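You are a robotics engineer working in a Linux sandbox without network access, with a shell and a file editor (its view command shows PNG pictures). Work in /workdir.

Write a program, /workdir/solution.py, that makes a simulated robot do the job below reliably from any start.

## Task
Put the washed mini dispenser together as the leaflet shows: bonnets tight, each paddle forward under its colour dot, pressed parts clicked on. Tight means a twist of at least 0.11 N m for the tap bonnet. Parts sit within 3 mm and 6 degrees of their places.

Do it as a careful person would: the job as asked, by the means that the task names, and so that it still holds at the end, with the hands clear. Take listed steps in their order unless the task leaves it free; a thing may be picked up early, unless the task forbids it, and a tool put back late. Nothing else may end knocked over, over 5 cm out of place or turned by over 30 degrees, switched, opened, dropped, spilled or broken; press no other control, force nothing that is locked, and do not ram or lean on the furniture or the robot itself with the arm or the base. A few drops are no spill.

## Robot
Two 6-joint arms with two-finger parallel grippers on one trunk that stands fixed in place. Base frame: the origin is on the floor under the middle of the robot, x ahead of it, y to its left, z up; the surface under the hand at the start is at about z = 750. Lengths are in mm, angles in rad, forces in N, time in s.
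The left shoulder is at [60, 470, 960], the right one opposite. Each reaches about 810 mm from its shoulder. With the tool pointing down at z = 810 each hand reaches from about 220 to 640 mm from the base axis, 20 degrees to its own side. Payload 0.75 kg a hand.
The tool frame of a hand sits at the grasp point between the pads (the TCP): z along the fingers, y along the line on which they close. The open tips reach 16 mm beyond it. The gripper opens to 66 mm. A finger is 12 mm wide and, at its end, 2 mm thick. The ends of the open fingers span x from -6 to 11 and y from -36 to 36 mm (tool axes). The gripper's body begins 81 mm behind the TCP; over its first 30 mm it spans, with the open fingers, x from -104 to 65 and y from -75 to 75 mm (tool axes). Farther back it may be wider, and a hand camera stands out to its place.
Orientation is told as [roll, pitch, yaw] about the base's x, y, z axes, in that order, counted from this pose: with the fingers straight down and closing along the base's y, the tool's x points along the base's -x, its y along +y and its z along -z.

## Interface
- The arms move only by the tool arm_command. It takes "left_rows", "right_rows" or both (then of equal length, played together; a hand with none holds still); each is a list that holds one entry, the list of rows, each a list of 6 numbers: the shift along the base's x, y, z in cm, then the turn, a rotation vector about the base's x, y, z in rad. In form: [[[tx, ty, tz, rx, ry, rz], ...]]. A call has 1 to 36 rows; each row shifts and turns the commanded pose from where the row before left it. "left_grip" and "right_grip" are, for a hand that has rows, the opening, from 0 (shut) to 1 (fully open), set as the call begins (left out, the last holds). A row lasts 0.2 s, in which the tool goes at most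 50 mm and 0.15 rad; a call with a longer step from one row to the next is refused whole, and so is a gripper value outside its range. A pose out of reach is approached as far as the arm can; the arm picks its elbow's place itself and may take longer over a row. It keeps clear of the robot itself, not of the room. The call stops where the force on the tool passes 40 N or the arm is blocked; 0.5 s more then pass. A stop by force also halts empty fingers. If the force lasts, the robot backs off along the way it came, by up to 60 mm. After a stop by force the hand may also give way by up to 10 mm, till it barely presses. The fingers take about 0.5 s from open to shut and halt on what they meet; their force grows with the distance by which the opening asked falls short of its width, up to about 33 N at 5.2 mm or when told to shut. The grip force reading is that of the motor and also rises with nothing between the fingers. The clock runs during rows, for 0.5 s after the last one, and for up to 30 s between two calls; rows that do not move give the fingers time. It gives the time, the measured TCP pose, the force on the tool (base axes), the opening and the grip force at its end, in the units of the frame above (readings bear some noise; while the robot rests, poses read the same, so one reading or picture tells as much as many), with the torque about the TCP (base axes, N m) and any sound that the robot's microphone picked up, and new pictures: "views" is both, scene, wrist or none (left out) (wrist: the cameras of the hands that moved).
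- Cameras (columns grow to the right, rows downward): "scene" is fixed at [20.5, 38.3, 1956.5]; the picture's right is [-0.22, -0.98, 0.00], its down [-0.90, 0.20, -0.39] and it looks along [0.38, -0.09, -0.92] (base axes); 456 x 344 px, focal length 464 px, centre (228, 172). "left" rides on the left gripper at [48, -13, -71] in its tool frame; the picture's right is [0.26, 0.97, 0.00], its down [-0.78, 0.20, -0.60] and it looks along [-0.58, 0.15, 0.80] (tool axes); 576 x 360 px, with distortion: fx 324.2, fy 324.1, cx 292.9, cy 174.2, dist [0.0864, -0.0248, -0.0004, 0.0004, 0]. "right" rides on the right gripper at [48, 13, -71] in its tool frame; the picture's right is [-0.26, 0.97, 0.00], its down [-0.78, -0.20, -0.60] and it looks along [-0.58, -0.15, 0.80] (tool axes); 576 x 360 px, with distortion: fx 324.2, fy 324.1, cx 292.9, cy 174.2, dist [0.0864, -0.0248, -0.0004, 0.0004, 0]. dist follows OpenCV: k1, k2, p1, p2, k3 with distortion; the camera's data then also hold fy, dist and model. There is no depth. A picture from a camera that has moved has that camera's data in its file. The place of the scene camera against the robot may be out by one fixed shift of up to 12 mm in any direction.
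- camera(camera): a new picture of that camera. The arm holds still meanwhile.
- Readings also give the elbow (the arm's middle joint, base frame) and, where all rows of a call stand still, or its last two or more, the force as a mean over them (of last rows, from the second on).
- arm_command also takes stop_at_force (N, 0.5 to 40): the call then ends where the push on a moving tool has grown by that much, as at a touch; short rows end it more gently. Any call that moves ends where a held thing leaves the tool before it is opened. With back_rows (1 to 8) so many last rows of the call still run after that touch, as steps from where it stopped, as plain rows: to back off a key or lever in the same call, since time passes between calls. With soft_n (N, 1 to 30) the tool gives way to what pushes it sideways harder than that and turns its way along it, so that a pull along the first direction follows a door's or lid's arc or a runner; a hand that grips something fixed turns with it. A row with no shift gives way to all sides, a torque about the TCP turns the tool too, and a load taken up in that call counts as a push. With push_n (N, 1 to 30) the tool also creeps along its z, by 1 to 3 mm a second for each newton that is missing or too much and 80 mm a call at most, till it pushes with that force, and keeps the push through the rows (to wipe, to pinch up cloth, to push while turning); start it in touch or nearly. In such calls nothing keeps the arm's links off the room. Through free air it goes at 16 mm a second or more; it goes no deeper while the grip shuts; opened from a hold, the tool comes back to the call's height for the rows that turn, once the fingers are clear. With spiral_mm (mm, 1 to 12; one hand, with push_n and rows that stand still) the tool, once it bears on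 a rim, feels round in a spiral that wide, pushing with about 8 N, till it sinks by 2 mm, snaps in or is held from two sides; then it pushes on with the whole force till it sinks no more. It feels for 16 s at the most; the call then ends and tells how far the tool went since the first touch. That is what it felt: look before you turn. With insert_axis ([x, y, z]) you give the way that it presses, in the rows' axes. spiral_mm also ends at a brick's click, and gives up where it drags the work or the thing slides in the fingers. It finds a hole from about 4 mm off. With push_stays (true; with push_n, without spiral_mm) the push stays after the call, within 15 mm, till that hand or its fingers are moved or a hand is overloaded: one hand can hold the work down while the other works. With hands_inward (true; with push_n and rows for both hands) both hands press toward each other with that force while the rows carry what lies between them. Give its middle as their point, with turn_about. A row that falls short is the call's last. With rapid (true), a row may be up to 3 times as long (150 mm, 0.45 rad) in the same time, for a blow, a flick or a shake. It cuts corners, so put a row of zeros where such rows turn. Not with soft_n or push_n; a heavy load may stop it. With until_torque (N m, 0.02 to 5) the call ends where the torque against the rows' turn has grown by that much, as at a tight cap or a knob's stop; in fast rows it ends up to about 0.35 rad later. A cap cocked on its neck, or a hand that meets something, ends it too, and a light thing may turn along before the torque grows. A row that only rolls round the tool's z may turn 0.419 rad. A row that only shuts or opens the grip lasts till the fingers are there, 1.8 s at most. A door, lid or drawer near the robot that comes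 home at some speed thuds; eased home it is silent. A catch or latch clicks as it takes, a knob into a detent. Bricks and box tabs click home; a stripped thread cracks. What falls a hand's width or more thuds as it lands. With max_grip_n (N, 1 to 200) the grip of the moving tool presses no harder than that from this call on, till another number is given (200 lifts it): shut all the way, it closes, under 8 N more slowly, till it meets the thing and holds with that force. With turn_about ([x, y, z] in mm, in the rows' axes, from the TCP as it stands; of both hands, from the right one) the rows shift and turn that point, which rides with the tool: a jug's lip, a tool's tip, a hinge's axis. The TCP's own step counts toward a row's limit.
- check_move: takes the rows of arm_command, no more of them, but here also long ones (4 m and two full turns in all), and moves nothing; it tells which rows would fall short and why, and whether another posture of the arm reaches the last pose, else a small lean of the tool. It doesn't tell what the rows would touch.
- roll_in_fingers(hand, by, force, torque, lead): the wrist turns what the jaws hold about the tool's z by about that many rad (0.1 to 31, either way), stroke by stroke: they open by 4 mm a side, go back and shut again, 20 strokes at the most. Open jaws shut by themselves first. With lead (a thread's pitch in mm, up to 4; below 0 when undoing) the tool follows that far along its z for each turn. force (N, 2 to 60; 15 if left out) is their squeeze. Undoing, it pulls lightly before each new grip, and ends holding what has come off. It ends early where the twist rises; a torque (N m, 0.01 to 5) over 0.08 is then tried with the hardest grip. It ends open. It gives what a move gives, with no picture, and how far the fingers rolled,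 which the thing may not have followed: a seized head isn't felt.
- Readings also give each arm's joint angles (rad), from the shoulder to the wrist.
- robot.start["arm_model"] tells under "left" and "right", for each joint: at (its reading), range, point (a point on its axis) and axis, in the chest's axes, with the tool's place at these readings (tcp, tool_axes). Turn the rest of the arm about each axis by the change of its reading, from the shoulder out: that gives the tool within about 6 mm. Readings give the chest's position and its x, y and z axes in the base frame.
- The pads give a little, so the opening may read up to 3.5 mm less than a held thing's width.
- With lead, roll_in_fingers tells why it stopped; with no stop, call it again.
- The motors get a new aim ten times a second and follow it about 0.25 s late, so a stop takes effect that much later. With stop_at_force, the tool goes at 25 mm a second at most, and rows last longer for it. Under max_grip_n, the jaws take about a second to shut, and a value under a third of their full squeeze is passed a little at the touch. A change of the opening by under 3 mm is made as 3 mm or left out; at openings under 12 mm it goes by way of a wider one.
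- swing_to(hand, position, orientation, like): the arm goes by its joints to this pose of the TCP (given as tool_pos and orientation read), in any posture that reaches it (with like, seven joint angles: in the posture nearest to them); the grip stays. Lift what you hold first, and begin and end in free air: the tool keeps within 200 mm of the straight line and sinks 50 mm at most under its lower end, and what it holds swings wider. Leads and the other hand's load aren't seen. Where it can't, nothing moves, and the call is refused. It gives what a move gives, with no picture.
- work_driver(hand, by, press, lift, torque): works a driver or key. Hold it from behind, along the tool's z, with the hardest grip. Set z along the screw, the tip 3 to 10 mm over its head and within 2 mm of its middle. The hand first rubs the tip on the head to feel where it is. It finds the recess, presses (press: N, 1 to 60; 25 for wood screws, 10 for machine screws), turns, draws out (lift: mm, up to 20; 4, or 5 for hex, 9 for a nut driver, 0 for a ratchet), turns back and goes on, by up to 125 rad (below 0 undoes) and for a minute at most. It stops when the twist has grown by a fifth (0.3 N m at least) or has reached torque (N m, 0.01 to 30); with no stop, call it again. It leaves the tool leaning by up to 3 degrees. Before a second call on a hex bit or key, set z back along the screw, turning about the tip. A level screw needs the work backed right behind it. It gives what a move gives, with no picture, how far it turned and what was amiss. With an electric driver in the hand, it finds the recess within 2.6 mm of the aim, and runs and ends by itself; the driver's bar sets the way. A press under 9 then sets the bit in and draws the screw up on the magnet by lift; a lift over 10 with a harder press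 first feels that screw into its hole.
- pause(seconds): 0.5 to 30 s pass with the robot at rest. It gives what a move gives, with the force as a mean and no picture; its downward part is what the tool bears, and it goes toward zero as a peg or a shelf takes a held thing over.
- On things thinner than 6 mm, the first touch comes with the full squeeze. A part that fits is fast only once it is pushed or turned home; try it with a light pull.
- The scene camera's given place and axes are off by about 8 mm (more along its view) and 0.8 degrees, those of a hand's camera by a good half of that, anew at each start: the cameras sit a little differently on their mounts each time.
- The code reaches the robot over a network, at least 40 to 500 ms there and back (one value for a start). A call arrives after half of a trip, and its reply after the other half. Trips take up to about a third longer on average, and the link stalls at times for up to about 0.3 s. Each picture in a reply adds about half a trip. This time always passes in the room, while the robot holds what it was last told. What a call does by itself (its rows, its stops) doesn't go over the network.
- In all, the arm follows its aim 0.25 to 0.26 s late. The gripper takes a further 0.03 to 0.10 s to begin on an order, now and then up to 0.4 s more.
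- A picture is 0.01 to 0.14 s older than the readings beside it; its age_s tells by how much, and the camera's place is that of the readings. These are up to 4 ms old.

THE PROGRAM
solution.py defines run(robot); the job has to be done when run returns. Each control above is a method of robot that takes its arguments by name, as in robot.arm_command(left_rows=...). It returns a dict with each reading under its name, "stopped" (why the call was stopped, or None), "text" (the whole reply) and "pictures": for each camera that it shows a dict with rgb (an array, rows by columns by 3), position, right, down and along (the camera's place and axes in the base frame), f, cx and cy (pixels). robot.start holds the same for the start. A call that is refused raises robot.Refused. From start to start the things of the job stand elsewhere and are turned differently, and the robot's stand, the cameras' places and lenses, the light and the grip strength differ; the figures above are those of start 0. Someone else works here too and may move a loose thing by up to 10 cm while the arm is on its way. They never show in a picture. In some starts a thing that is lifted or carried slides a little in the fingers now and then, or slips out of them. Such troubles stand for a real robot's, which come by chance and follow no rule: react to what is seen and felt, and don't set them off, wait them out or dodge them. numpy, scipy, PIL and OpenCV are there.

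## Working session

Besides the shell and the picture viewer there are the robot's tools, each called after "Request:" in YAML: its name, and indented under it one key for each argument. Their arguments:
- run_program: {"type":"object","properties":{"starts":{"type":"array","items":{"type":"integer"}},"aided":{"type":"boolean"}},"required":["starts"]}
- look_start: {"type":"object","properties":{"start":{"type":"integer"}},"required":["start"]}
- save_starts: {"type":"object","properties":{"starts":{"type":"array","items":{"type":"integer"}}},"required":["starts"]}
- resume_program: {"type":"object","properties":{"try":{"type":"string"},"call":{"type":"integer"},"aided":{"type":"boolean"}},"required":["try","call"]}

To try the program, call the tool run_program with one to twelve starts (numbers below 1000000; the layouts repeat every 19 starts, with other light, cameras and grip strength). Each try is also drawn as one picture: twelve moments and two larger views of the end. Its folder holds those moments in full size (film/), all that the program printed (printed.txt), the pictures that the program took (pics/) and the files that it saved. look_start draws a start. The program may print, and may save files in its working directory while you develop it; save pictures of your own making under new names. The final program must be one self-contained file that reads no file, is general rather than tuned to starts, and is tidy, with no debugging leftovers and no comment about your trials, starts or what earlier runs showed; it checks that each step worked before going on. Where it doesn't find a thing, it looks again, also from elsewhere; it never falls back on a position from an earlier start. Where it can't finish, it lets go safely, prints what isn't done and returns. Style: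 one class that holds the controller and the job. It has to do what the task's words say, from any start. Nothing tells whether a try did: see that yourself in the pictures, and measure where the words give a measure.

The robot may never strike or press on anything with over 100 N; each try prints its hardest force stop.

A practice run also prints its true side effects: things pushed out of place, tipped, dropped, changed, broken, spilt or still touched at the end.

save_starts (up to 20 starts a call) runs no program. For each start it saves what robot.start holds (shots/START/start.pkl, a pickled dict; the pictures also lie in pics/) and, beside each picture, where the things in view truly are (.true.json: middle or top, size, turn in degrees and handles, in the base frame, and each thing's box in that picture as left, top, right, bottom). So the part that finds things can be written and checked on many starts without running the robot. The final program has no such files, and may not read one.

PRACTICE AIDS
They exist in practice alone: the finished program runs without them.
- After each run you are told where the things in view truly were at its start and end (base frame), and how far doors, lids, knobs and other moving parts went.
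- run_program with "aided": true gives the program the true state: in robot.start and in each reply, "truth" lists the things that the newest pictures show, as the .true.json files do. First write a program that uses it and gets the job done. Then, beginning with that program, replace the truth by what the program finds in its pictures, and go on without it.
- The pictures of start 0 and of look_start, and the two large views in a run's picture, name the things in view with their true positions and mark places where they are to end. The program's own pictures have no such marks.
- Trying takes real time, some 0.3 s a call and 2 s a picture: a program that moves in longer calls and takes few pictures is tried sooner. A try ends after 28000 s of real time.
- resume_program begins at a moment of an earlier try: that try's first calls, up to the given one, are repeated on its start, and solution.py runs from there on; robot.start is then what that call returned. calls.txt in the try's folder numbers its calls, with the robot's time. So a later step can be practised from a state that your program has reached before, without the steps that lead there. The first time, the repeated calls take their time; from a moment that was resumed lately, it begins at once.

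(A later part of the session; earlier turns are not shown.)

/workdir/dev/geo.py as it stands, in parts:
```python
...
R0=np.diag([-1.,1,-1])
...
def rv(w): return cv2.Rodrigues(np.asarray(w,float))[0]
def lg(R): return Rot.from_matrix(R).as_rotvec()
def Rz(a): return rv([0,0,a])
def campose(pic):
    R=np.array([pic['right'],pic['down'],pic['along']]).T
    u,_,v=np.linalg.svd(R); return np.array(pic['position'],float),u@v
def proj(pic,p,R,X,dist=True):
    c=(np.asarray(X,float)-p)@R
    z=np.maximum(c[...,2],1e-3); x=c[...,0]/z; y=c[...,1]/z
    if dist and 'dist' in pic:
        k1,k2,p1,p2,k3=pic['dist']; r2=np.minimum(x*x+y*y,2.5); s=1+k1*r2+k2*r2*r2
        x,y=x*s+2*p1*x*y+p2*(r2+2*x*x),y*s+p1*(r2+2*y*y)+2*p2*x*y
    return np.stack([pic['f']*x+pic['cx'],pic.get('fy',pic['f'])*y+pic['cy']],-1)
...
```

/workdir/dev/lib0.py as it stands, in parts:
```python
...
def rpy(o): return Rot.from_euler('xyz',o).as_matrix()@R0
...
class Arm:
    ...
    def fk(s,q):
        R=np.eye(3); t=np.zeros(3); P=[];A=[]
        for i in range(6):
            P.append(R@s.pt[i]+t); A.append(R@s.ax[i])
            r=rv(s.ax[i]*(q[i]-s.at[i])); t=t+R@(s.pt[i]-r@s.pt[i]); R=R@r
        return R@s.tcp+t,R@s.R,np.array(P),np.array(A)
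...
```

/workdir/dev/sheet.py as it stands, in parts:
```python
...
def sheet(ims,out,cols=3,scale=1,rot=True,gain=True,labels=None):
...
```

View /workdir/tmp/a.png

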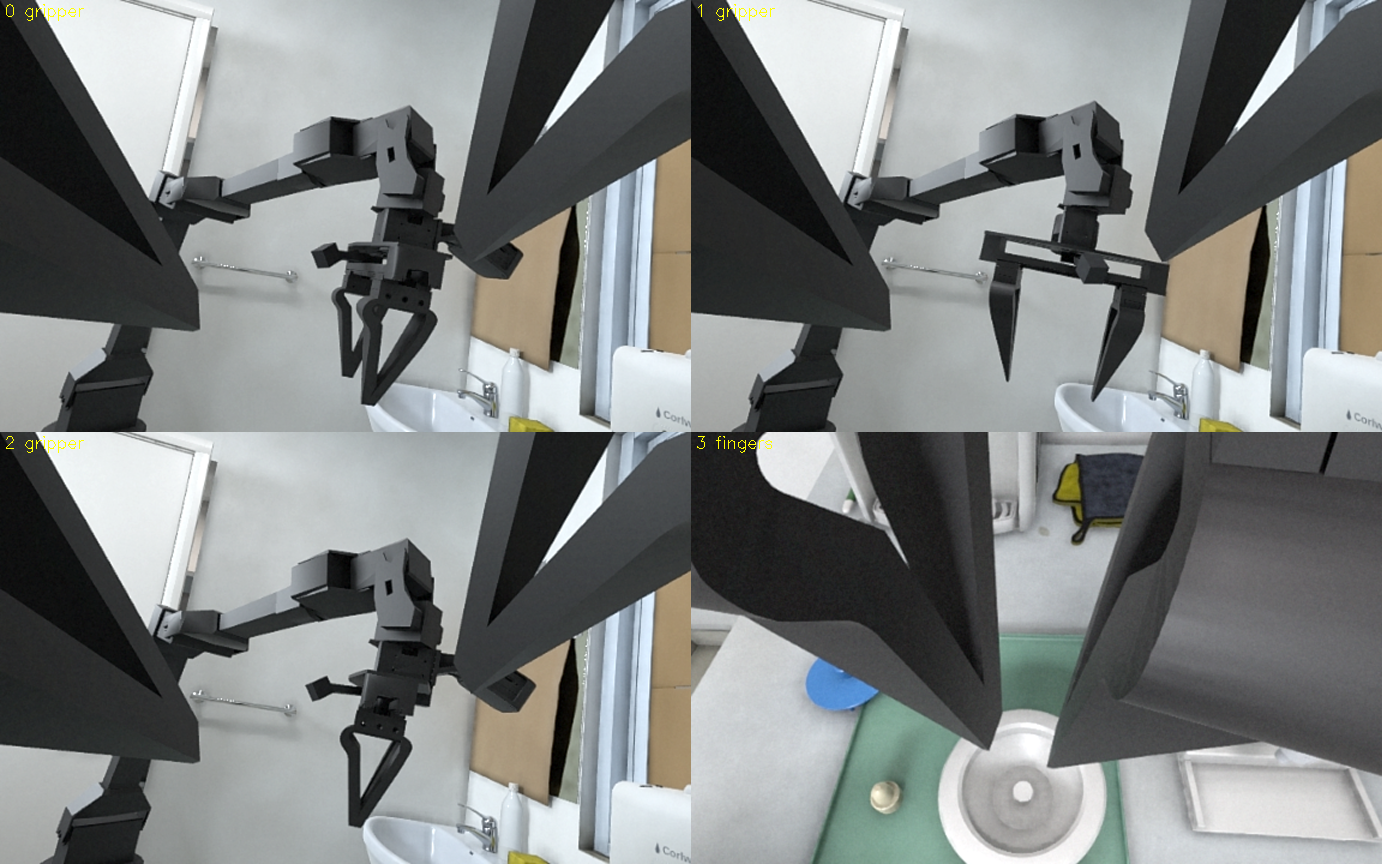

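View /workdir/tmp/b.png

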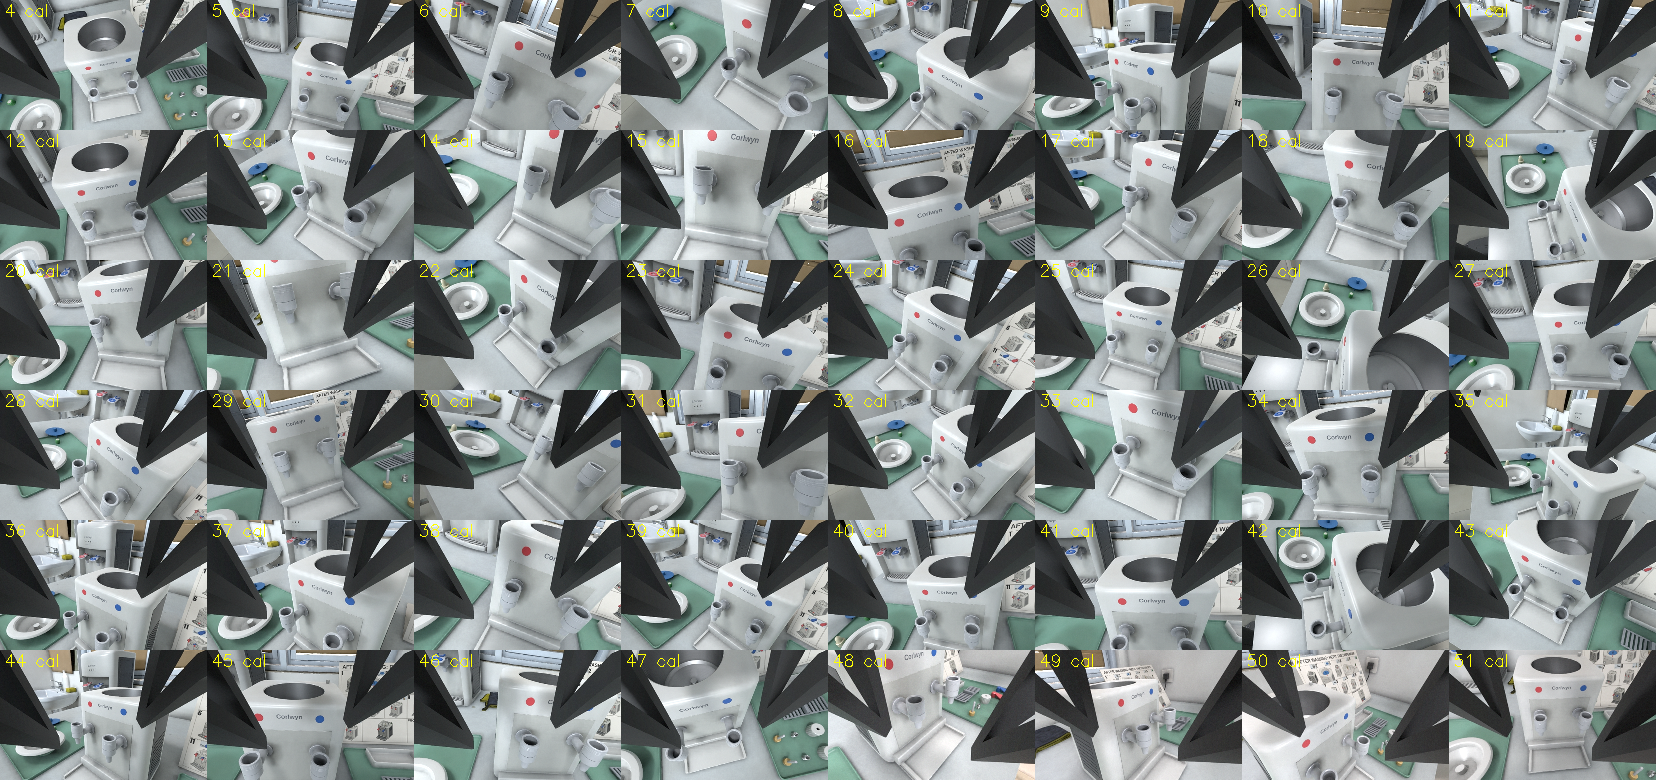

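```bash
cd /workdir/dev; cat > t3.py <<'EOF'
from geo import *
log=pickle.load(open('../runs/004_start0/log.pkl','rb'))
obs={0:dict(RD=(258,197),BD=(366,210),TL=(246,262),TR=(362,279),FB=(384,128),TK=(319,148)),
1:dict(RD=(302,130),TL=(275,178),NL=(272,237),NR=(387,271)),
2:dict(RD=(225,104),BD=(368,118),TL=(170,166),TR=(332,203),NR=(319,306)),
3:dict(RD=(196,48),BD=(368,83),TL=(145,144),TR=(319,204),RFL=(117,336),RBL=(178,277),FL=(109,343),LL=(173,257),LR=(362,353)),
4:dict(RD=(161,10),BD=(367,77),TL=(129,137),TR=(311,213)),
5:dict(RD=(177,253),BD=(312,285),TL=(160,336),FB=(379,117),PG=(274,206),TK=(274,164)),
7:dict(RD=(73,326),FB=(369,162),PG=(237.5,257),TK=(227,211)),
8:dict(RD=(355,104),TL=(286.5,148.5),TR=(313,199),NR=(301,290),RFL=(233,286)),
9:dict(RFL=(231,208),RBL=(295,201),RBR=(414,330),FL=(227,214),LR=(435,315),LL=(297,184))}
P=dict(dx=-55,dy=50,dz=205,tx=-95,ty=50,tz=160,nz=115,fx=105,fy=-78,kx=35,kz=230,pz=175,rfx=-122,ry=77,rz=10,rbx=-70,fly=84,lx=-70,ly=84,lz=24)
names=list(P)
def pts(p):
    g=dict(zip(names,p)); globals().update(g)
    return dict(RD=(dx,dy,dz),BD=(dx,-dy,dz),TL=(tx,ty,tz),TR=(tx,-ty,tz),NL=(tx,ty,nz),NR=(tx,-ty,nz),FB=(fx,fy,239),TK=(kx,0,kz),PG=(kx,0,pz),RFL=(rfx,ry,rz),RBL=(rbx,ry,rz),RBR=(rbx,-ry,rz),FL=(-125.5,fly,3),LL=(lx,ly,lz),LR=(lx,-ly,lz))
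D=np.array([501,-90,750.])
ids=list(obs)
def res(x):
    X=pts(x[:len(names)]); r=[]
    for k,i in enumerate(ids):
        d=x[len(names)+6*k:][:6]; pic=log[i]['pic']; p,R=campose(pic)
        for n,(u,v) in obs[i].items():
            r+=list((proj(pic,p+d[:3],rv(d[3:])@R,D+X[n])-[575-u,359-v])/(3 if n=='TK' else 1))
        r+=list(d[:3]/6)+list(d[3:]/0.05)
    return np.array(r)
s=least_squares(res,np.r_[list(P.values()),np.zeros(6*len(ids))],loss='soft_l1')
print({n:round(float(v),1) for n,v in zip(names,s.x)},s.cost)
print(np.round(s.x[len(names):].reshape(-1,6)*[1,1,1,57,57,57],1))
EOF
python3 t3.py
```

```text
{'dx': -39.7, 'dy': 49.4, 'dz': 205.1, 'tx': -87.5, 'ty': 49.2, 'tz': 167.5, 'nz': 113.5, 'fx': 101.6, 'fy': -76.8, 'kx': 46.0, 'kz': 221.7, 'pz': 158.3, 'rfx': -123.0, 'ry': 78.8, 'rz': 14.4, 'rbx': -61.1, 'fly': 87.8, 'lx': -57.4, 'ly': 84.6, 'lz': 30.1} 19.993609484586525
[[-6.7  2.8  0.2 -0.3 -3.6  2.8]
 [-4.4 -1.   5.7  0.8 -0.6  5.2]
 [-0.1  3.4  1.7 -0.8 -1.2  4.7]
 [ 2.8 -1.1 -2.3 -0.2 -2.2  4.3]
 [-0.5  1.4  0.3 -0.9 -1.2  2.2]
 [ 3.9  0.6  0.7 -0.1 -1.6  1.4]
 [ 9.5  0.2  0.8 -0.7 -0.8  2. ]
 [ 3.4 -0.1 -3.3 -1.7 -2.6  3. ]
 [-0.1  1.  -2.4 -0.8 -3.   4.2]]
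```

```bash
cd /workdir/dev; cat > edge.py <<'EOF'
from geo import *
from scipy import ndimage as ndi
LUM,RED,BLUE,GREEN,YEL=range(5)
def channels(rgb):
    f=np.log(rgb.astype(np.float32)+12)
    r,g,b=f[...,0],f[...,1],f[...,2]
    return [cv2.GaussianBlur(c,(0,0),s) for c,s in (((r+g+b)/3,0.6),(r-g,0.7),(b-r,0.7),(g-r,0.7),(r-b,0.7))]
def samp(im,uv):
    sh=uv.shape[:-1]; uv=uv.reshape(-1,2)
    return ndi.map_coordinates(im,[uv[:,1],uv[:,0]],order=1,mode='nearest').reshape(sh)
class E:
    """edge points: X, tangent T, B = direction in which the channel rises (0: either)"""
    def __init__(s): s.X=[];s.T=[];s.B=[];s.c=[];s.n=[]
    def add(s,name,X,T,B,c=LUM):
        X=np.atleast_2d(X); s.X.append(X); s.T.append(np.broadcast_to(T,X.shape)); s.B.append(np.broadcast_to(B,X.shape)); s.c+= [c]*len(X); s.n+=[name]*len(X)
    def ring(s,name,cen,r,n,out,c=LUM,u=(1,0,0),v=(0,1,0),a0=0,a1=2*np.pi):
        a=a0+(np.arange(n)+.5)/n*(a1-a0); d=np.outer(np.cos(a),u)+np.outer(np.sin(a),v)
        s.add(name,np.array(cen)+r*d,np.outer(-np.sin(a),u)+np.outer(np.cos(a),v),out*d,c)
    def line(s,name,a,b,n,B,c=LUM):
        a=np.array(a,float);b=np.array(b,float)
        s.add(name,a+np.outer((np.arange(n)+.5)/n,b-a),(b-a)/np.linalg.norm(b-a),np.array(B,float),c)
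    def done(s):
        s.X=np.vstack(s.X);s.T=np.vstack(s.T);s.B=np.vstack(s.B);s.c=np.array(s.c);s.n=np.array(s.n);return s
def hit_box(o,X,lo,hi):
    d=X-o; d=np.where(np.abs(d)<1e-9,1e-9,d); a=(np.array(lo)-o)/d; b=(np.array(hi)-o)/d
    t0=np.minimum(a,b).max(1); t1=np.maximum(a,b).min(1)
    return (t0<t1)&(t1>0)&(t0<1)
def hit_cyl(o,X,c,r,z0,z1):
    d=X-o; f=(o-np.r_[c[:2],0])[:2]; A=(d[:,:2]**2).sum(1)+1e-9; B=d[:,:2]@f; C=f@f-r*r
    q=B*B-A*C; s=np.sqrt(np.maximum(q,0)); dz=np.where(np.abs(d[:,2])<1e-9,1e-9,d[:,2]); a=(z0-o[2])/dz; b=(z1-o[2])/dz
    t0=np.maximum((-B-s)/A,np.minimum(a,b)); t1=np.minimum((-B+s)/A,np.maximum(a,b))
    return (q>0)&(t0<t1)&(t1>0)&(t0<1)
def screen(pic,p,R,X,T,B):
    uv=proj(pic,p,R,X); t=proj(pic,p,R,X+0.1*T)-uv; t/=np.linalg.norm(t,axis=1)[:,None]+1e-12
    n=np.c_[-t[:,1],t[:,0]]; b=((proj(pic,p,R,X+0.1*B)-uv)*n).sum(1)
    n[b<0]*=-1
    return uv,n,np.abs(B).sum(1)>0
def seek(ch,c,uv,n,signed,s,mask,thr=0.02):
    o=np.arange(-s-1,s+1.01,0.5); t=np.c_[-n[:,1],n[:,0]]
    P=uv[:,None,None]+o[None,:,None,None]*n[:,None,None]+np.array([-1,0,1.])[None,None,:,None]*t[:,None,None]
    V=np.zeros(P.shape[:2])
    for k in np.unique(c): V[c==k]=samp(ch[k],P[c==k]).mean(2)
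    G=V[:,2:]-V[:,:-2]; G=np.where(signed[:,None],G,np.abs(G)); o=o[1:-1]
    ok=samp(mask,P[:,1:-1,1])>0.99
    pk=(G[:,1:-1]>=G[:,2:])&(G[:,1:-1]>=G[:,:-2])&ok[:,1:-1]
    sc=np.where(pk,G[:,1:-1],0)*np.exp(-0.5*(o[1:-1]/(0.8*s))**2); k=sc.argmax(1)+1; i=np.arange(len(k))
    a,b,cc=G[i,k-1],G[i,k],G[i,k+1]; d=o[k]+0.5*np.clip(0.5*(a-cc)/np.minimum(a-2*b+cc,-1e-9),-1,1)
    g=np.where(sc.max(1)>0,b,0)
    return uv+d[:,None]*n,g*(g>thr)
def fingermask(ims):
    m=np.percentile(np.array([i.mean(2)/np.percentile(i,95) for i in ims]),85,axis=0)
    dark=cv2.morphologyEx((m<0.42).astype(np.uint8),cv2.MORPH_OPEN,np.ones((5,5)))
    ok=1-cv2.dilate(dark,np.ones((9,9))); ok[:3]=ok[-3:]=0; ok[:,:3]=ok[:,-3:]=0
    return ok.astype(np.float32)
EOF
cat > ba.py <<'EOF'
from edge import *
import sys
from scipy.sparse import lil_matrix
P0=dict(dx=-39.7,dy=49.4,dz=205,dr=7.5,tx=-87.5,ty=49.2,tz=167.5,ti=9.6,to=13,kx=46,kz=221.7,kr=64,fx=-125.5,fy=87.8,fz=3,ry=78.8,rz=14.4,
  cx=-101,cy=250,cz=43,cr=78,ax=-46,ay=295,aa=0,bx=-46,by=-295,ba=0,tzz=12)
def model(g):
    e=E()
    for s,c in((1,RED),(-1,BLUE)):
        e.ring('dot',(g['dx'],s*g['dy'],g['dz']),g['dr'],20,-1,c,(0,1,0),(0,0,1))
        e.ring('bore',(g['tx'],s*g['ty'],g['tz']),g['ti'],24,1)
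        e.line('rail',(-120,s*g['ry'],g['rz']),(-64,s*g['ry'],g['rz']),8,(0,s,0))
    e.ring('tank',(g['kx'],0,g['kz']),g['kr'],60,1)
    for k in 'ab':
        Rm=Rz(g[k+'a']); c=np.array([g[k+'x'],g[k+'y'],g['tzz']])
        for a,b,o in (((-150,-125),(-150,125),(1,0)),((150,-125),(150,125),(-1,0)),((-130,145),(130,145),(0,-1)),((-130,-145),(130,-145),(0,1))):
            e.line('tray'+k,c+Rm@np.r_[a,0],c+Rm@np.r_[b,0],20,Rm@np.r_[o,0],GREEN)
    return e.done()
def visible(g,e,o):
    X=e.X.copy(); 
    tr=np.char.startswith(e.n,'tray')
    # a tray's near sides show their foot, the far sides their top
    near=tr&(((o-X)*e.B)[:,:2].sum(1)<0); X[near,2]=0.5
    v=~hit_box(o,X,(g['dx']+1,-102,0),(127,102,g['kz']-1))
    v&=~((e.n=='dot')&(o[0]>g['dx']-25))
    for s in(1,-1):
        v&=~(hit_cyl(o,X,(g['tx'],s*g['ty']),15,113,g['tz']+1)&(e.n!='bore'))
        v&=~(hit_box(o,X,(g['tx'],s*g['ty']-10,130),(g['dx'],s*g['ty']+10,150))&(e.n!='bore'))
    v&=~(hit_cyl(o,X,(g['cx'],g['cy']),82,25,55)&tr)
    v&=~(hit_box(o,X,(-127,-90,0),(-38,90,31))&tr)
    v&=~((e.n=='rail')&((o[1]-X[:,1])*X[:,1]>0))
    v&=~((e.n=='tank')&(o[2]<g['kz']+30)); v&=~((e.n=='bore')&(o[2]<g['tz']+25))
    return v,near
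def coarse(sh,e,v,X,rng=0.09):
    pic=sh['pic']; best=(-1,None)
    if 'grad' not in sh:
        sh['grad']=[[cv2.Sobel(cv2.GaussianBlur(c,(0,0),2),cv2.CV_32F,*d)/8*sh['mask'] for d in((1,0),(0,1))] for c in sh['ch'][:4]]
    st=np.arange(-36,37,2); du,dv=[a.ravel() for a in np.meshgrid(st,st)]
    for roll in np.arange(-0.1,0.101,0.02):
        R=sh['R']@Rz(roll); uv,n,sg=screen(pic,sh['p'],R,X[v],e.T[v],e.B[v]); c=e.c[v]
        u=np.clip(np.int32(uv[:,:1]+du+.5),0,575); w=np.clip(np.int32(uv[:,1:]+dv+.5),0,359); S=0
        for k in np.unique(c):
            m=c==k; G=sh['grad'][k][0][w[m],u[m]]*n[m,:1]+sh['grad'][k][1][w[m],u[m]]*n[m,1:]
            S=S+np.clip(G,0,0.06 if k!=GREEN else 0.03).sum(0)
        i=np.argmax(S)
        if S[i]>best[0]: best=(S[i],R@rv([dv[i]/324,-du[i]/324,0]))
    sh['R']=best[1]
def corr(sh,g,e,s):
    v,near=visible(g,e,sh['p']); X=e.X.copy(); X[near,2]=0.5
    c=(X-sh['p'])@sh['R']; v&=(c[:,2]>30)&(np.abs(c[:,0])<c[:,2])&(np.abs(c[:,1])<0.7*c[:,2])
    if s is None: return v,X
    idx=np.nonzero(v)[0]
    uv,n,sg=screen(sh['pic'],sh['p'],sh['R'],X[idx],e.T[idx],e.B[idx])
    m,w=seek(sh['ch'],e.c[idx],uv,n,sg,s,sh['mask'],0.03)
    ok=w>0; sh['obs']=(idx[ok],m[ok],n[ok],near[idx[ok]])
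def resid(sh,e,d):
    idx,m,n,near=sh['obs']; X=e.X[idx].copy(); X[near,2]=0.5
    wt=np.where(np.char.startswith(e.n[idx],'tray'),0.4,1)
    return wt*((proj(sh['pic'],sh['p']+d[:3],rv(d[3:])@sh['R'],X)-m)*n).sum(1)
def load(path,D,yaw=0):
    log=pickle.load(open(path,'rb')); S=[]
    for h in('left','right'):
        L=[(i,e) for i,e in enumerate(log) if e['h']==h and e['tag']=='cal']
        mask=fingermask([e['pic']['rgb'] for i,e in L])
        for i,e in L:
            p,R=campose(e['pic']); S.append(dict(i=i,h=h,pic=e['pic'],ch=channels(e['pic']['rgb']),mask=mask,p=p-D,R=R,p0=p-D,R0=R,read=e['read'],qcmd=e['qcmd']))
    return S,log
def prior(sh,d): return np.r_[(sh['p']+d[:3]-sh['p0'])/10,lg(rv(d[3:])@sh['R']@sh['R0'].T)/0.1]
def fit1(sh,g,e,ss=(10,6,4,3)):
    for s in ss:
        corr(sh,g,e,s)
        d=least_squares(lambda d:np.r_[resid(sh,e,d),prior(sh,d)],np.zeros(6),loss='cauchy',f_scale=s/4,x_scale=[1,1,1,.005,.005,.005]).x
        sh['p']=sh['p']+d[:3]; sh['R']=rv(d[3:])@sh['R']
def joint(S,g,free,s=3,model=model,resid=resid):
    # Gauss-Newton with Schur complement
    for it in range(4):
        e=model(g); es=[model({**g,k:g[k]+1e-3}) for k in free]; H=np.eye(len(free))*1e-3; b=np.zeros(len(free)); keep=[]; rr=[]
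        for sh in S:
            z=np.zeros(6); r=resid(sh,e,z); w=1/(1+(r/0.5)**2); rr.append(r)
            A=np.array([(resid(sh,k,z)-r)/1e-3 for k in es]).T
            h=np.diag([1e-3]*3+[1e-5]*3); B=np.array([(resid(sh,e,k)-r)/k.sum() for k in h]).T
            pr=prior(sh,z); Pj=np.diag([.1]*3+[10]*3)*0.3
            HB=B.T@(w[:,None]*B)+Pj@Pj; bB=B.T@(w*r)+Pj@pr*0.3; HAB=A.T@(w[:,None]*B); iB=np.linalg.inv(HB)
            H+=A.T@(w[:,None]*A)-HAB@iB@HAB.T; b+=A.T@(w*r)-HAB@iB@bB; keep.append((iB,bB,HAB))
        da=-np.linalg.solve(H,b)
        for k,v in zip(free,da): g[k]+=v
        for sh,(iB,bB,HAB) in zip(S,keep):
            d=-iB@(bB+HAB.T@da); sh['p']=sh['p']+d[:3]; sh['R']=rv(d[3:])@sh['R']
    print('med',np.median(np.abs(np.concatenate(rr))).round(3),{k:round(float(g[k]),2) for k in free})
def draw(sh,g,e):
    im=sh['pic']['rgb'].copy(); v,X=corr(sh,g,e,None)
    for u in proj(sh['pic'],sh['p'],sh['R'],X[v]): cv2.circle(im,np.int32(u*16),20,(255,0,255),-1,cv2.LINE_AA,4)
    return im
if __name__=='__main__':
    from sheet import sheet
    S,log=load('../runs/005_start0/log.pkl',np.array([501,-90,750.]))
    g=dict(P0); e=model(g)
    for sh in S:
        coarse(sh,e,*corr(sh,g,e,None)); fit1(sh,g,e)
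    free=[k for k in g if k in 'dx dy dz dr tx ty tz ti kx kz kr ry rz'.split()]
    for it in range(5):
        joint(S,g,free); e=model(g)
        for sh in S: fit1(sh,g,e,(6,3) if it<3 else (2,))
    print([ (sh['i'],len(sh['obs'][0]),float(np.percentile(np.abs(resid(sh,e,np.zeros(6))),80).round(1))) for sh in S])
    sheet([draw(sh,g,e) for sh in S[14:23]],'../tmp/a.png')
    pickle.dump((g,[{k:v for k,v in sh.items() if k not in('ch','grad','mask')} for sh in S]),open('ba0.pkl','wb'))
EOF
time python3 ba.py
```

```text
med 0.163 {'dx': -45.93, 'dy': 48.22, 'dz': 204.5, 'dr': 6.65, 'tx': -91.58, 'ty': 48.21, 'tz': 165.87, 'ti': 9.49, 'kx': 39.41, 'kz': 226.81, 'kr': 61.63, 'ry': 76.76, 'rz': 14.36}
med 0.175 {'dx': -45.36, 'dy': 48.3, 'dz': 204.5, 'dr': 6.67, 'tx': -90.96, 'ty': 48.31, 'tz': 165.67, 'ti': 9.51, 'kx': 39.13, 'kz': 227.51, 'kr': 61.81, 'ry': 76.69, 'rz': 14.3}
med 0.171 {'dx': -45.3, 'dy': 48.31, 'dz': 204.54, 'dr': 6.67, 'tx': -90.9, 'ty': 48.32, 'tz': 165.7, 'ti': 9.52, 'kx': 39.18, 'kz': 227.56, 'kr': 61.83, 'ry': 76.73, 'rz': 14.19}
med 0.171 {'dx': -45.29, 'dy': 48.32, 'dz': 204.55, 'dr': 6.67, 'tx': -90.89, 'ty': 48.32, 'tz': 165.7, 'ti': 9.52, 'kx': 39.19, 'kz': 227.56, 'kr': 61.83, 'ry': 76.74, 'rz': 14.18}
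med 0.169 {'dx': -45.3, 'dy': 48.3, 'dz': 204.53, 'dr': 6.67, 'tx': -90.88, 'ty': 48.3, 'tz': 165.7, 'ti': 9.51, 'kx': 39.15, 'kz': 227.53, 'kr': 61.8, 'ry': 76.7, 'rz': 14.23}
[(48, 121, 0.5), (49, 105, 0.5), (50, 137, 0.4), (51, 184, 0.3), (52, 122, 0.3), (53, 191, 0.3), (54, 95, 0.3), (55, 177, 0.4), (56, 145, 0.4), (57, 154, 0.4), (58, 106, 0.4), (59, 149, 0.4), (60, 112, 0.4), (61, 166, 0.5), (4, 192, 0.3), (5, 164, 0.3), (6, 98, 0.4), (7, 115, 0.5), (8, 149, 0.3), (9, 146, 0.4), (10, 141, 0.4), (11, 144, 0.4), (12, 178, 0.3), (13, 121, 0.3), (14, 97, 0.4), (15, 67, 0.6), (16, 130, 0.3), (17, 139, 0.4), (18, 133, 0.4), (19, 176, 0.4), (20, 143, 0.3), (21, 37, 0.2), (22, 126, 0.4), (23, 108, 0.2), (24, 164, 0.3), (25, 196, 0.3), (26, 108, 0.5), (27, 131, 0.3), (28, 149, 0.3), (29, 133, 0.4), (30, 117, 0.6), (31, 90, 0.3), (32, 142, 0.3), (33, 117, 0.4), (34, 161, 0.3), (35, 172, 0.3), (36, 147, 0.3), (37, 141, 0.3), (38, 131, 0.4), (39, 173, 0.3), (40, 142, 0.2), (41, 121, 0.3), (42, 173, 0.7), (43, 153, 0.4), (44, 177, 0.4), (45, 150, 0.3), (46, 112, 0.3), (47, 113, 0.5)]
real	0m15.137s
user	0m14.238s
sys	0m0.977s
```

View /workdir/tmp/a.png

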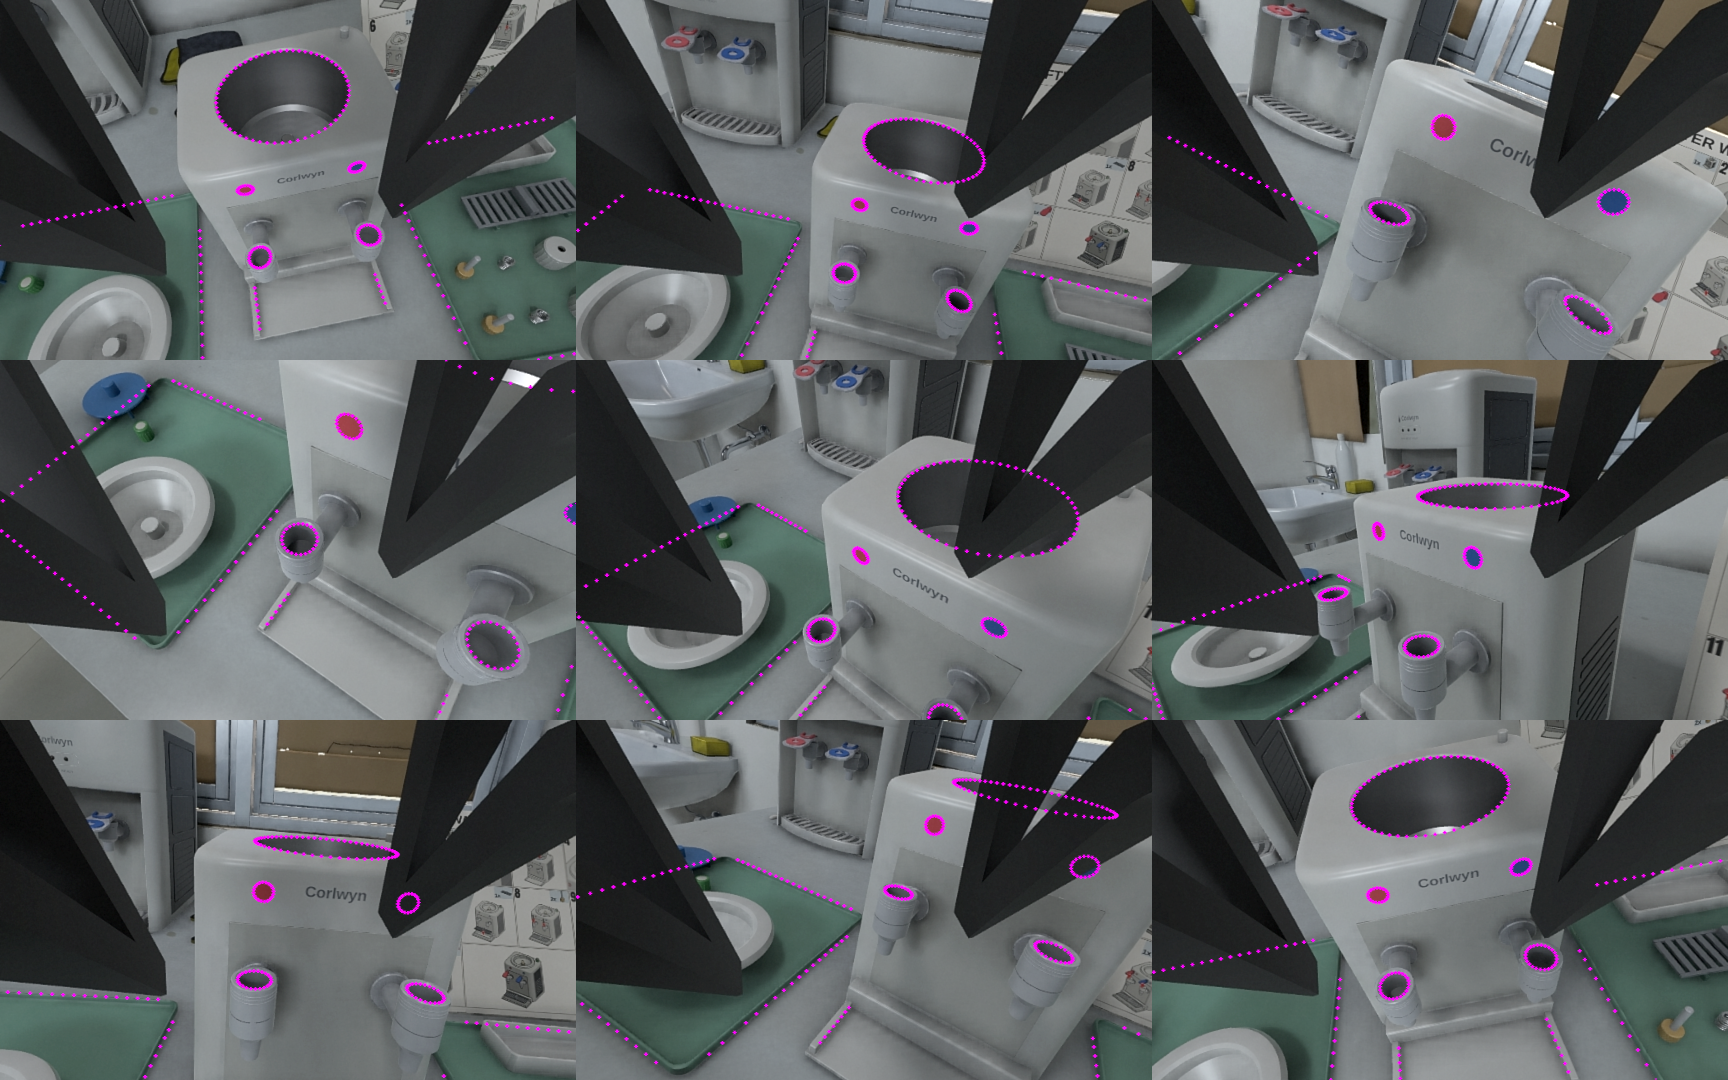

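```bash
cd /workdir/dev; cat > t4.py <<'EOF'
from ba import *
g,_=pickle.load(open('ba0.pkl','rb'))
S,log=load('../runs/005_start11/log.pkl',np.array([451,-90,750.]))
g.update(ax=-47.5,ay=299,bx=-36,by=-286,ba=-0.035,cx=-103,cy=253)
e=model(g)
for sh in S:
    coarse(sh,e,*corr(sh,g,e,None)); fit1(sh,g,e)
for it in range(4):
    joint(S,g,'ax ay aa bx by ba'.split()); e=model(g)
    for sh in S: fit1(sh,g,e,(6,3) if it<2 else (2,))
print([ (sh['i'],len(sh['obs'][0]),float(np.percentile(np.abs(resid(sh,e,np.zeros(6))),80).round(1))) for sh in S if len(sh['obs'][0])<80 or np.percentile(np.abs(resid(sh,e,np.zeros(6))),80)>0.55])
pickle.dump((g,[{k:v for k,v in sh.items() if k not in('ch','grad','mask')} for sh in S]),open('ba11.pkl','wb'))
EOF
python3 t4.py; cat > t5.py <<'EOF'
import sys; sys.path.insert(0,'.')
from lib0 import *
from geo import campose
np.set_printoptions(linewidth=200,suppress=True,precision=2)
for st,D in((0,[501,-90,750.]),(11,[451,-90,750.])):
    g,S=pickle.load(open(f'ba{st}.pkl','rb')); start=pickle.load(open(f'../runs/005_start{st}/log.pkl','rb'))[0]['start']
    h='right'; arm=Arm(start,h)
    pic=start['pictures'][h]; p0=np.array(start[h+'_tool_pos']); Rt=rpy(start[h+'_orientation']); cp,cR=campose(pic); c=Rt.T@(cp-p0); A=Rt.T@cR
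    for sh in S:
        if sh['h']!=h or sh['i']>26: continue
        q=np.array(sh['read'][h+'_joint angles'])[J]; p,R,P,Ax=arm.fk(q)
        Rr=sh['R0']@A.T; pr=sh['p0']+D-Rr@c
        Rtr=sh['R']@A.T; ptr=sh['p']+D-Rtr@c
        Jm=np.vstack([np.cross(Ax,p-P).T,Ax.T]); dq=np.linalg.solve(Jm,np.r_[ptr-pr,lg(Rtr@Rr.T)])
        print(sh['i'],q,'fk',np.round(np.linalg.norm(pr-p),1),'dp',np.round(ptr-pr,1),'dRtool',np.round(lg(Rr.T@Rtr)*57.3,1),'dq',np.round(dq*57.3,1),'lag',np.round((q-sh['qcmd'])*1000))
EOF
python3 t5.py
```

```text
med 0.165 {'ax': -47.63, 'ay': 299.44, 'aa': 0.01, 'bx': -35.28, 'by': -286.61, 'ba': -0.03}
med 0.164 {'ax': -47.67, 'ay': 299.47, 'aa': 0.01, 'bx': -35.28, 'by': -286.63, 'ba': -0.03}
med 0.164 {'ax': -47.69, 'ay': 299.47, 'aa': 0.01, 'bx': -35.29, 'by': -286.63, 'ba': -0.03}
med 0.161 {'ax': -47.73, 'ay': 299.54, 'aa': 0.01, 'bx': -35.31, 'by': -286.65, 'ba': -0.03}
[(10, 109, 0.7)]
4 [0.88 0.56 0.56 0.16 1.98 0.88] fk 0.4 dp [-2.5  4.2 -5.4] dRtool [ 0.6 -3.2 -1.6] dq [ 1.7 -3.1  6.5 -3.5 -5.1 -1.8] lag [  6. -25.  59. -11. -34.  -3.]
5 [ 1.13  0.42  0.89 -0.23  1.78  0.64] fk 0.7 dp [-1.9  4.7 -2. ] dRtool [ 1.3 -3.4 -1.9] dq [ 1.8 -1.1  2.8 -3.2 -3.1 -0.4] lag [ 1. 31.  3.  2. -5.  0.]
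6 [ 1.15  0.43  1.42 -0.6   1.27  0.72] fk 0.9 dp [-2.2  8.9 -0.5] dRtool [ 1.2 -3.9 -3. ] dq [ 1.8 -0.   1.4 -3.8 -2.3  0.4] lag [ -0. -14.  10.  10.  -7.  -8.]
7 [0.84 0.7  0.73 0.18 1.86 0.04] fk 1.0 dp [-2.4  3.5 -7.3] dRtool [ 3.  -2.1 -2. ] dq [ 1.5 -2.5  5.3 -3.1 -5.1 -1.9] lag [  2. -21.  45.   6. -19.  -1.]
8 [ 0.85  0.29  1.19  0.02  1.5  -0.03] fk 0.5 dp [-0.9  2.9 -3.8] dRtool [ 2.8 -2.  -3. ] dq [ 1.6 -1.4  2.9 -3.  -3.7 -1.3] lag [-9. 23. 12. 15. -2. -7.]
9 [ 0.67 -0.14  2.05  0.17  0.67 -0.38] fk 0.9 dp [-1.3  3.8 -4.5] dRtool [ 1.7 -1.7 -5. ] dq [ 1.6 -0.4  2.  -2.6 -4.1 -1.8] lag [ -8.  14.   5.  24.   7. -30.]
10 [ 1.2   0.37  1.41 -0.58  1.28  1.12] fk 0.5 dp [-2.6  9.1 -0.8] dRtool [-0.3 -3.9 -3. ] dq [ 1.8  0.2  1.1 -3.9 -2.1  0.4] lag [ -2. -21.  41.   3. -20.  -7.]
11 [ 1.19  0.22  1.63 -0.37  1.13  0.58] fk 0.4 dp [-2.3  6.6 -2.3] dRtool [ 1.2 -3.7 -3.9] dq [ 1.8 -0.4  1.9 -3.9 -3.3 -0. ] lag [ 4. 21.  8.  6. -3. -5.]
12 [0.92 0.35 1.18 0.01 1.47 0.85] fk 0.7 dp [-1.7  4.1 -3.9] dRtool [ 0.6 -3.5 -2.9] dq [ 1.8 -0.9  2.4 -3.3 -3.2 -0.8] lag [  7. -19.  38.  -6. -19.  -5.]
13 [ 0.78  0.29  1.43  0.2   1.32 -0.1 ] fk 0.8 dp [-1.2  2.3 -7. ] dRtool [ 2.8 -1.9 -3.7] dq [ 1.6 -1.1  2.8 -2.8 -4.1 -1.8] lag [ 1. 24. 12.  6. -4. -3.]
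14 [ 1.08  0.42  1.44 -0.23  1.19  0.46] fk 0.6 dp [-1.8  7.2 -4. ] dRtool [ 2.  -3.5 -3.4] dq [ 1.9 -0.2  1.7 -3.9 -3.3  0.2] lag [ -0. -15.  33.   9. -16.  -6.]
15 [ 1.12  0.42  1.54 -0.48  1.14  1.01] fk 0.4 dp [-2.6  8.3 -2.7] dRtool [ 0.  -4.3 -3.6] dq [ 2.  -0.   1.8 -4.4 -2.9  0.8] lag [  2.  25.  18.  -2. -12.  -1.]
16 [ 1.02  0.34  1.31 -0.39  1.29  1.19] fk 0.8 dp [-2.2  6.5 -0.7] dRtool [-0.6 -3.7 -3.1] dq [ 1.9 -0.5  1.9 -3.9 -2.6  0.2] lag [  7.  26.  31.  -4. -10.   2.]
17 [ 1.02  0.17  1.7  -0.24  1.04  0.26] fk 0.6 dp [-0.9  5.3 -3.1] dRtool [ 1.8 -3.1 -4.3] dq [ 1.6 -0.6  2.2 -3.6 -3.8 -0.6] lag [ 2. 28.  1.  9.  3. -5.]
18 [0.91 0.42 1.21 0.04 1.42 0.34] fk 1.2 dp [-1.8  4.  -5.2] dRtool [ 2.3 -3.1 -3.2] dq [ 1.8 -1.1  2.9 -3.4 -4.  -1. ] lag [  6. -11.  34.   4. -17. -12.]
19 [ 0.85  0.45  0.86 -0.1   1.85 -0.69] fk 0.7 dp [ 0.5  1.8 -3.4] dRtool [ 3.  -0.3 -2.2] dq [ 1.  -1.9  3.9 -2.1 -4.  -1.6] lag [-1. -3. 18. 21. -1.  3.]
20 [ 0.98  0.07  1.77 -0.02  0.97  0.53] fk 0.4 dp [-1.7  5.3 -5. ] dRtool [ 1.  -3.2 -4.4] dq [ 2.  -0.3  2.  -3.9 -3.8 -0.3] lag [-2. 20.  8.  6. -0. -9.]
21 [ 1.18  0.44  1.62 -0.56  0.97  1.58] fk 0.1 dp [-9.6 10.2 -0.4] dRtool [-1.7 -2.1 -4. ] dq [ 2.2  0.1  0.7 -2.9 -1.3 -0.1] lag [  3. -11.  32. -12. -13.   9.]
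22 [ 0.83  0.48  1.05  0.05  1.76 -0.18] fk 0.8 dp [-1.1  2.  -6. ] dRtool [ 3.3 -1.7 -2.4] dq [ 1.4 -1.8  3.7 -2.8 -4.3 -1.6] lag [ 2. -8. 23. 12. -7. -0.]
23 [ 1.1   0.51  1.05 -0.41  1.5   0.66] fk 0.8 dp [-1.9  6.9 -0.8] dRtool [ 1.4 -3.6 -2.5] dq [ 1.8 -0.4  1.8 -3.5 -2.6 -0. ] lag [ -1.  -8.  26.  10. -10.  -6.]
24 [ 1.01  0.15  1.49 -0.28  1.36  0.24] fk 0.7 dp [-0.2  4.1 -1.9] dRtool [ 2.3 -3.1 -3.2] dq [ 1.6 -1.   2.4 -3.3 -3.4 -0.5] lag [ 6. 24.  8.  7. -6. -1.]
25 [ 1.04  0.12  1.45 -0.17  1.48  0.55] fk 0.7 dp [-0.8  3.9 -3. ] dRtool [ 1.5 -3.4 -3. ] dq [ 1.9 -0.9  2.3 -3.3 -3.2 -0.6] lag [-0. 19. 25.  2. -8. -3.]
26 [ 0.85  0.78  0.45 -0.14  1.86 -1.04] fk 0.9 dp [ 0.1  3.5 -4.1] dRtool [ 3.   0.3 -2.3] dq [ 0.9 -5.3 11.1 -1.7 -8.1 -1.1] lag [ 1. -2. 16. 16.  7. -1.]
4 [ 0.98  0.13  1.26 -0.13  1.74 -0.16] fk 0.3 dp [0.8 0.8 1.6] dRtool [ 1.3 -0.3  0. ] dq [ 0.6 -0.1 -0.1 -1.3 -0.3  0.4] lag [-9. -2.  8. 14. -6. -2.]
5 [ 1.36  0.27  1.46 -0.43  1.47  0.66] fk 0.6 dp [-1.3  2.1  0.6] dRtool [ 1.3 -1.1  0.1] dq [ 0.9  0.3 -0.1 -1.7  0.1  1.2] lag [-4. -5.  1.  1. -2. -8.]
6 [0.79 0.4  0.88 0.17 1.98 0.01] fk 0.4 dp [2.5 0.5 0.8] dRtool [ 1.1 -0.3  0.2] dq [ 0.3  0.4 -0.9 -1.1  0.2  0.1] lag [ -3.  -7.  17.   1. -11.  -5.]
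7 [0.83 0.27 0.99 0.18 1.9  0.09] fk 0.3 dp [ 2.1 -0.2  1. ] dRtool [ 1.1 -0.4  0.1] dq [ 0.3  0.1 -0.6 -1.2  0.   0.1] lag [-11.  34.  -7.   6.   4.  -7.]
8 [0.96 0.6  0.84 0.1  1.8  0.46] fk 1.0 dp [2.  0.7 0.6] dRtool [ 1.2 -0.8  0.3] dq [ 0.4  0.3 -0.8 -1.4  0.2  0.4] lag [ -5.  -8.  35.   3. -21.  -5.]
9 [1.02 0.6  1.03 0.04 1.64 0.45] fk 0.4 dp [ 2.5  1.2 -0. ] dRtool [ 1.2 -0.8  0.3] dq [ 0.4  0.4 -0.8 -1.4  0.2  0.6] lag [ -7.   8.  13.   5. -11.  -6.]
10 [ 0.72 -0.3   2.3   0.06  0.62 -0.75] fk 0.9 dp [-0.2 -0.5 -1.2] dRtool [ 1.7 -0.5 -0.9] dq [ 0.8 -0.7  1.3 -2.2 -2.2  1.6] lag [-11.  17.  -8.  33.  12. -39.]
11 [ 0.94  0.01  1.85 -0.16  1.18 -0.24] fk 0.7 dp [1.7 0.9 0.1] dRtool [ 1.5 -0.5 -0.4] dq [ 0.6 -0.2  0.4 -1.6 -1.   0.9] lag [-5. -7. 12. 11. -7. -9.]
12 [ 1.23  0.2   1.29 -0.24  1.43  1.16] fk 0.7 dp [-1.7  0.1  1.1] dRtool [ 0.5 -1.3 -0.1] dq [ 0.9 -0.1  0.2 -1.6  0.1  1. ] lag [ -2.  -6.  20.  -6. -11.  -2.]
13 [ 1.28  0.28  1.13 -0.36  1.74  1.08] fk 0.8 dp [-2.   1.8  1.7] dRtool [ 0.8 -1.3  0.3] dq [ 1.   0.4 -0.5 -1.6  0.6  0.9] lag [ -2. -11.  30.  -3. -21.   3.]
14 [ 0.75 -0.1   1.96  0.2   1.   -0.28] fk 0.3 dp [ 1.3 -1.6 -0.1] dRtool [ 1.1 -0.5 -0.6] dq [ 0.3 -0.4  0.5 -1.2 -0.9  0.3] lag [ -9.  20.   3.  13.  -1. -12.]
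15 [ 0.74  0.01  1.62  0.09  1.35 -0.78] fk 0.4 dp [ 1.2 -0.5  0.8] dRtool [ 1.3 -0.  -0.4] dq [ 0.3 -0.5  0.5 -1.  -1.   0.1] lag [-12.  -0.   8.  20.   3.  -7.]
16 [0.94 0.36 1.27 0.01 1.63 0.3 ] fk 0.8 dp [2.3 0.6 0.4] dRtool [ 1.3 -0.9  0.1] dq [ 0.5  0.  -0.2 -1.5 -0.3  0.5] lag [-8. -3.  9. -2. -8. -6.]
17 [ 0.81 -0.19  1.84 -0.02  1.19 -0.28] fk 0.6 dp [ 0.7 -1.3  0.8] dRtool [ 1.2 -0.5 -0.5] dq [ 0.4 -0.6  0.6 -1.2 -0.9  0.3] lag [ -7.  31. -12.  12.   7.  -9.]
18 [ 1.3   0.11  1.83 -0.54  1.09  1.06] fk 0.3 dp [-1.4  0.   0.4] dRtool [ 0.6 -1.6 -0.5] dq [ 1.  -0.2  0.8 -2.1 -0.2  1.6] lag [ -7. -10.  16.  -3. -14. -11.]
19 [ 0.95  0.31  1.34 -0.11  1.64 -0.73] fk 1.0 dp [2.3 2.8 0.8] dRtool [1.  0.3 0.1] dq [ 0.4  0.4 -0.7 -0.9 -0.1  0.3] lag [-9.  2. -3. 16.  6. -9.]
20 [ 0.73  0.01  1.45  0.19  1.48 -0.4 ] fk 0.6 dp [ 0.7 -1.3  0.5] dRtool [ 1.3 -0.3 -0.3] dq [ 0.4 -0.6  0.6 -1.2 -0.9  0.1] lag [ -6.  34. -13.  10.   8. -14.]
21 [0.83 0.11 1.46 0.05 1.5  0.14] fk 0.4 dp [ 2.1 -0.5  1.2] dRtool [ 1.2 -0.6 -0.2] dq [ 0.3 -0.1 -0.1 -1.3 -0.2  0.2] lag [ -5.  -6.  11.   8. -13.  -6.]
22 [ 0.95 -0.17  2.01 -0.03  0.73 -0.68] fk 0.8 dp [-0.  -1.1  0.2] dRtool [ 1.  -0.4 -1.1] dq [ 0.2 -0.6  1.  -1.  -1.3 -0.1] lag [-13.  22.  -6.  36.  15. -37.]
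23 [ 0.97  0.16  1.38 -0.02  1.47  0.32] fk 0.3 dp [ 0.9 -0.3  1.5] dRtool [ 1.1 -0.7 -0.2] dq [ 0.5 -0.1 -0.  -1.3 -0.1  0.5] lag [  0. -10.  22.  -1. -16.  -3.]
24 [ 1.09  0.12  1.63 -0.22  1.34  0.22] fk 0.2 dp [0.7 0.7 0.8] dRtool [ 1.3 -0.9 -0.2] dq [ 0.7 -0.2  0.3 -1.5 -0.5  0.8] lag [-11.  20.   9.  14. -10. -11.]
25 [ 1.    0.38  0.99 -0.04  1.8  -0.59] fk 0.6 dp [0.9 1.1 0.9] dRtool [ 1.5 -0.  -0.2] dq [ 0.5 -0.4  0.4 -1.2 -0.9  0. ] lag [-5.  1.  7. 14.  0. -2.]
26 [ 1.08  0.41  1.23 -0.09  1.56  0.42] fk 0.4 dp [1.1 1.1 0.6] dRtool [ 1.4 -0.9  0.1] dq [ 0.6  0.1 -0.2 -1.6 -0.1  0.8] lag [ -3. -10.  11.   3. -10.  -3.]
```

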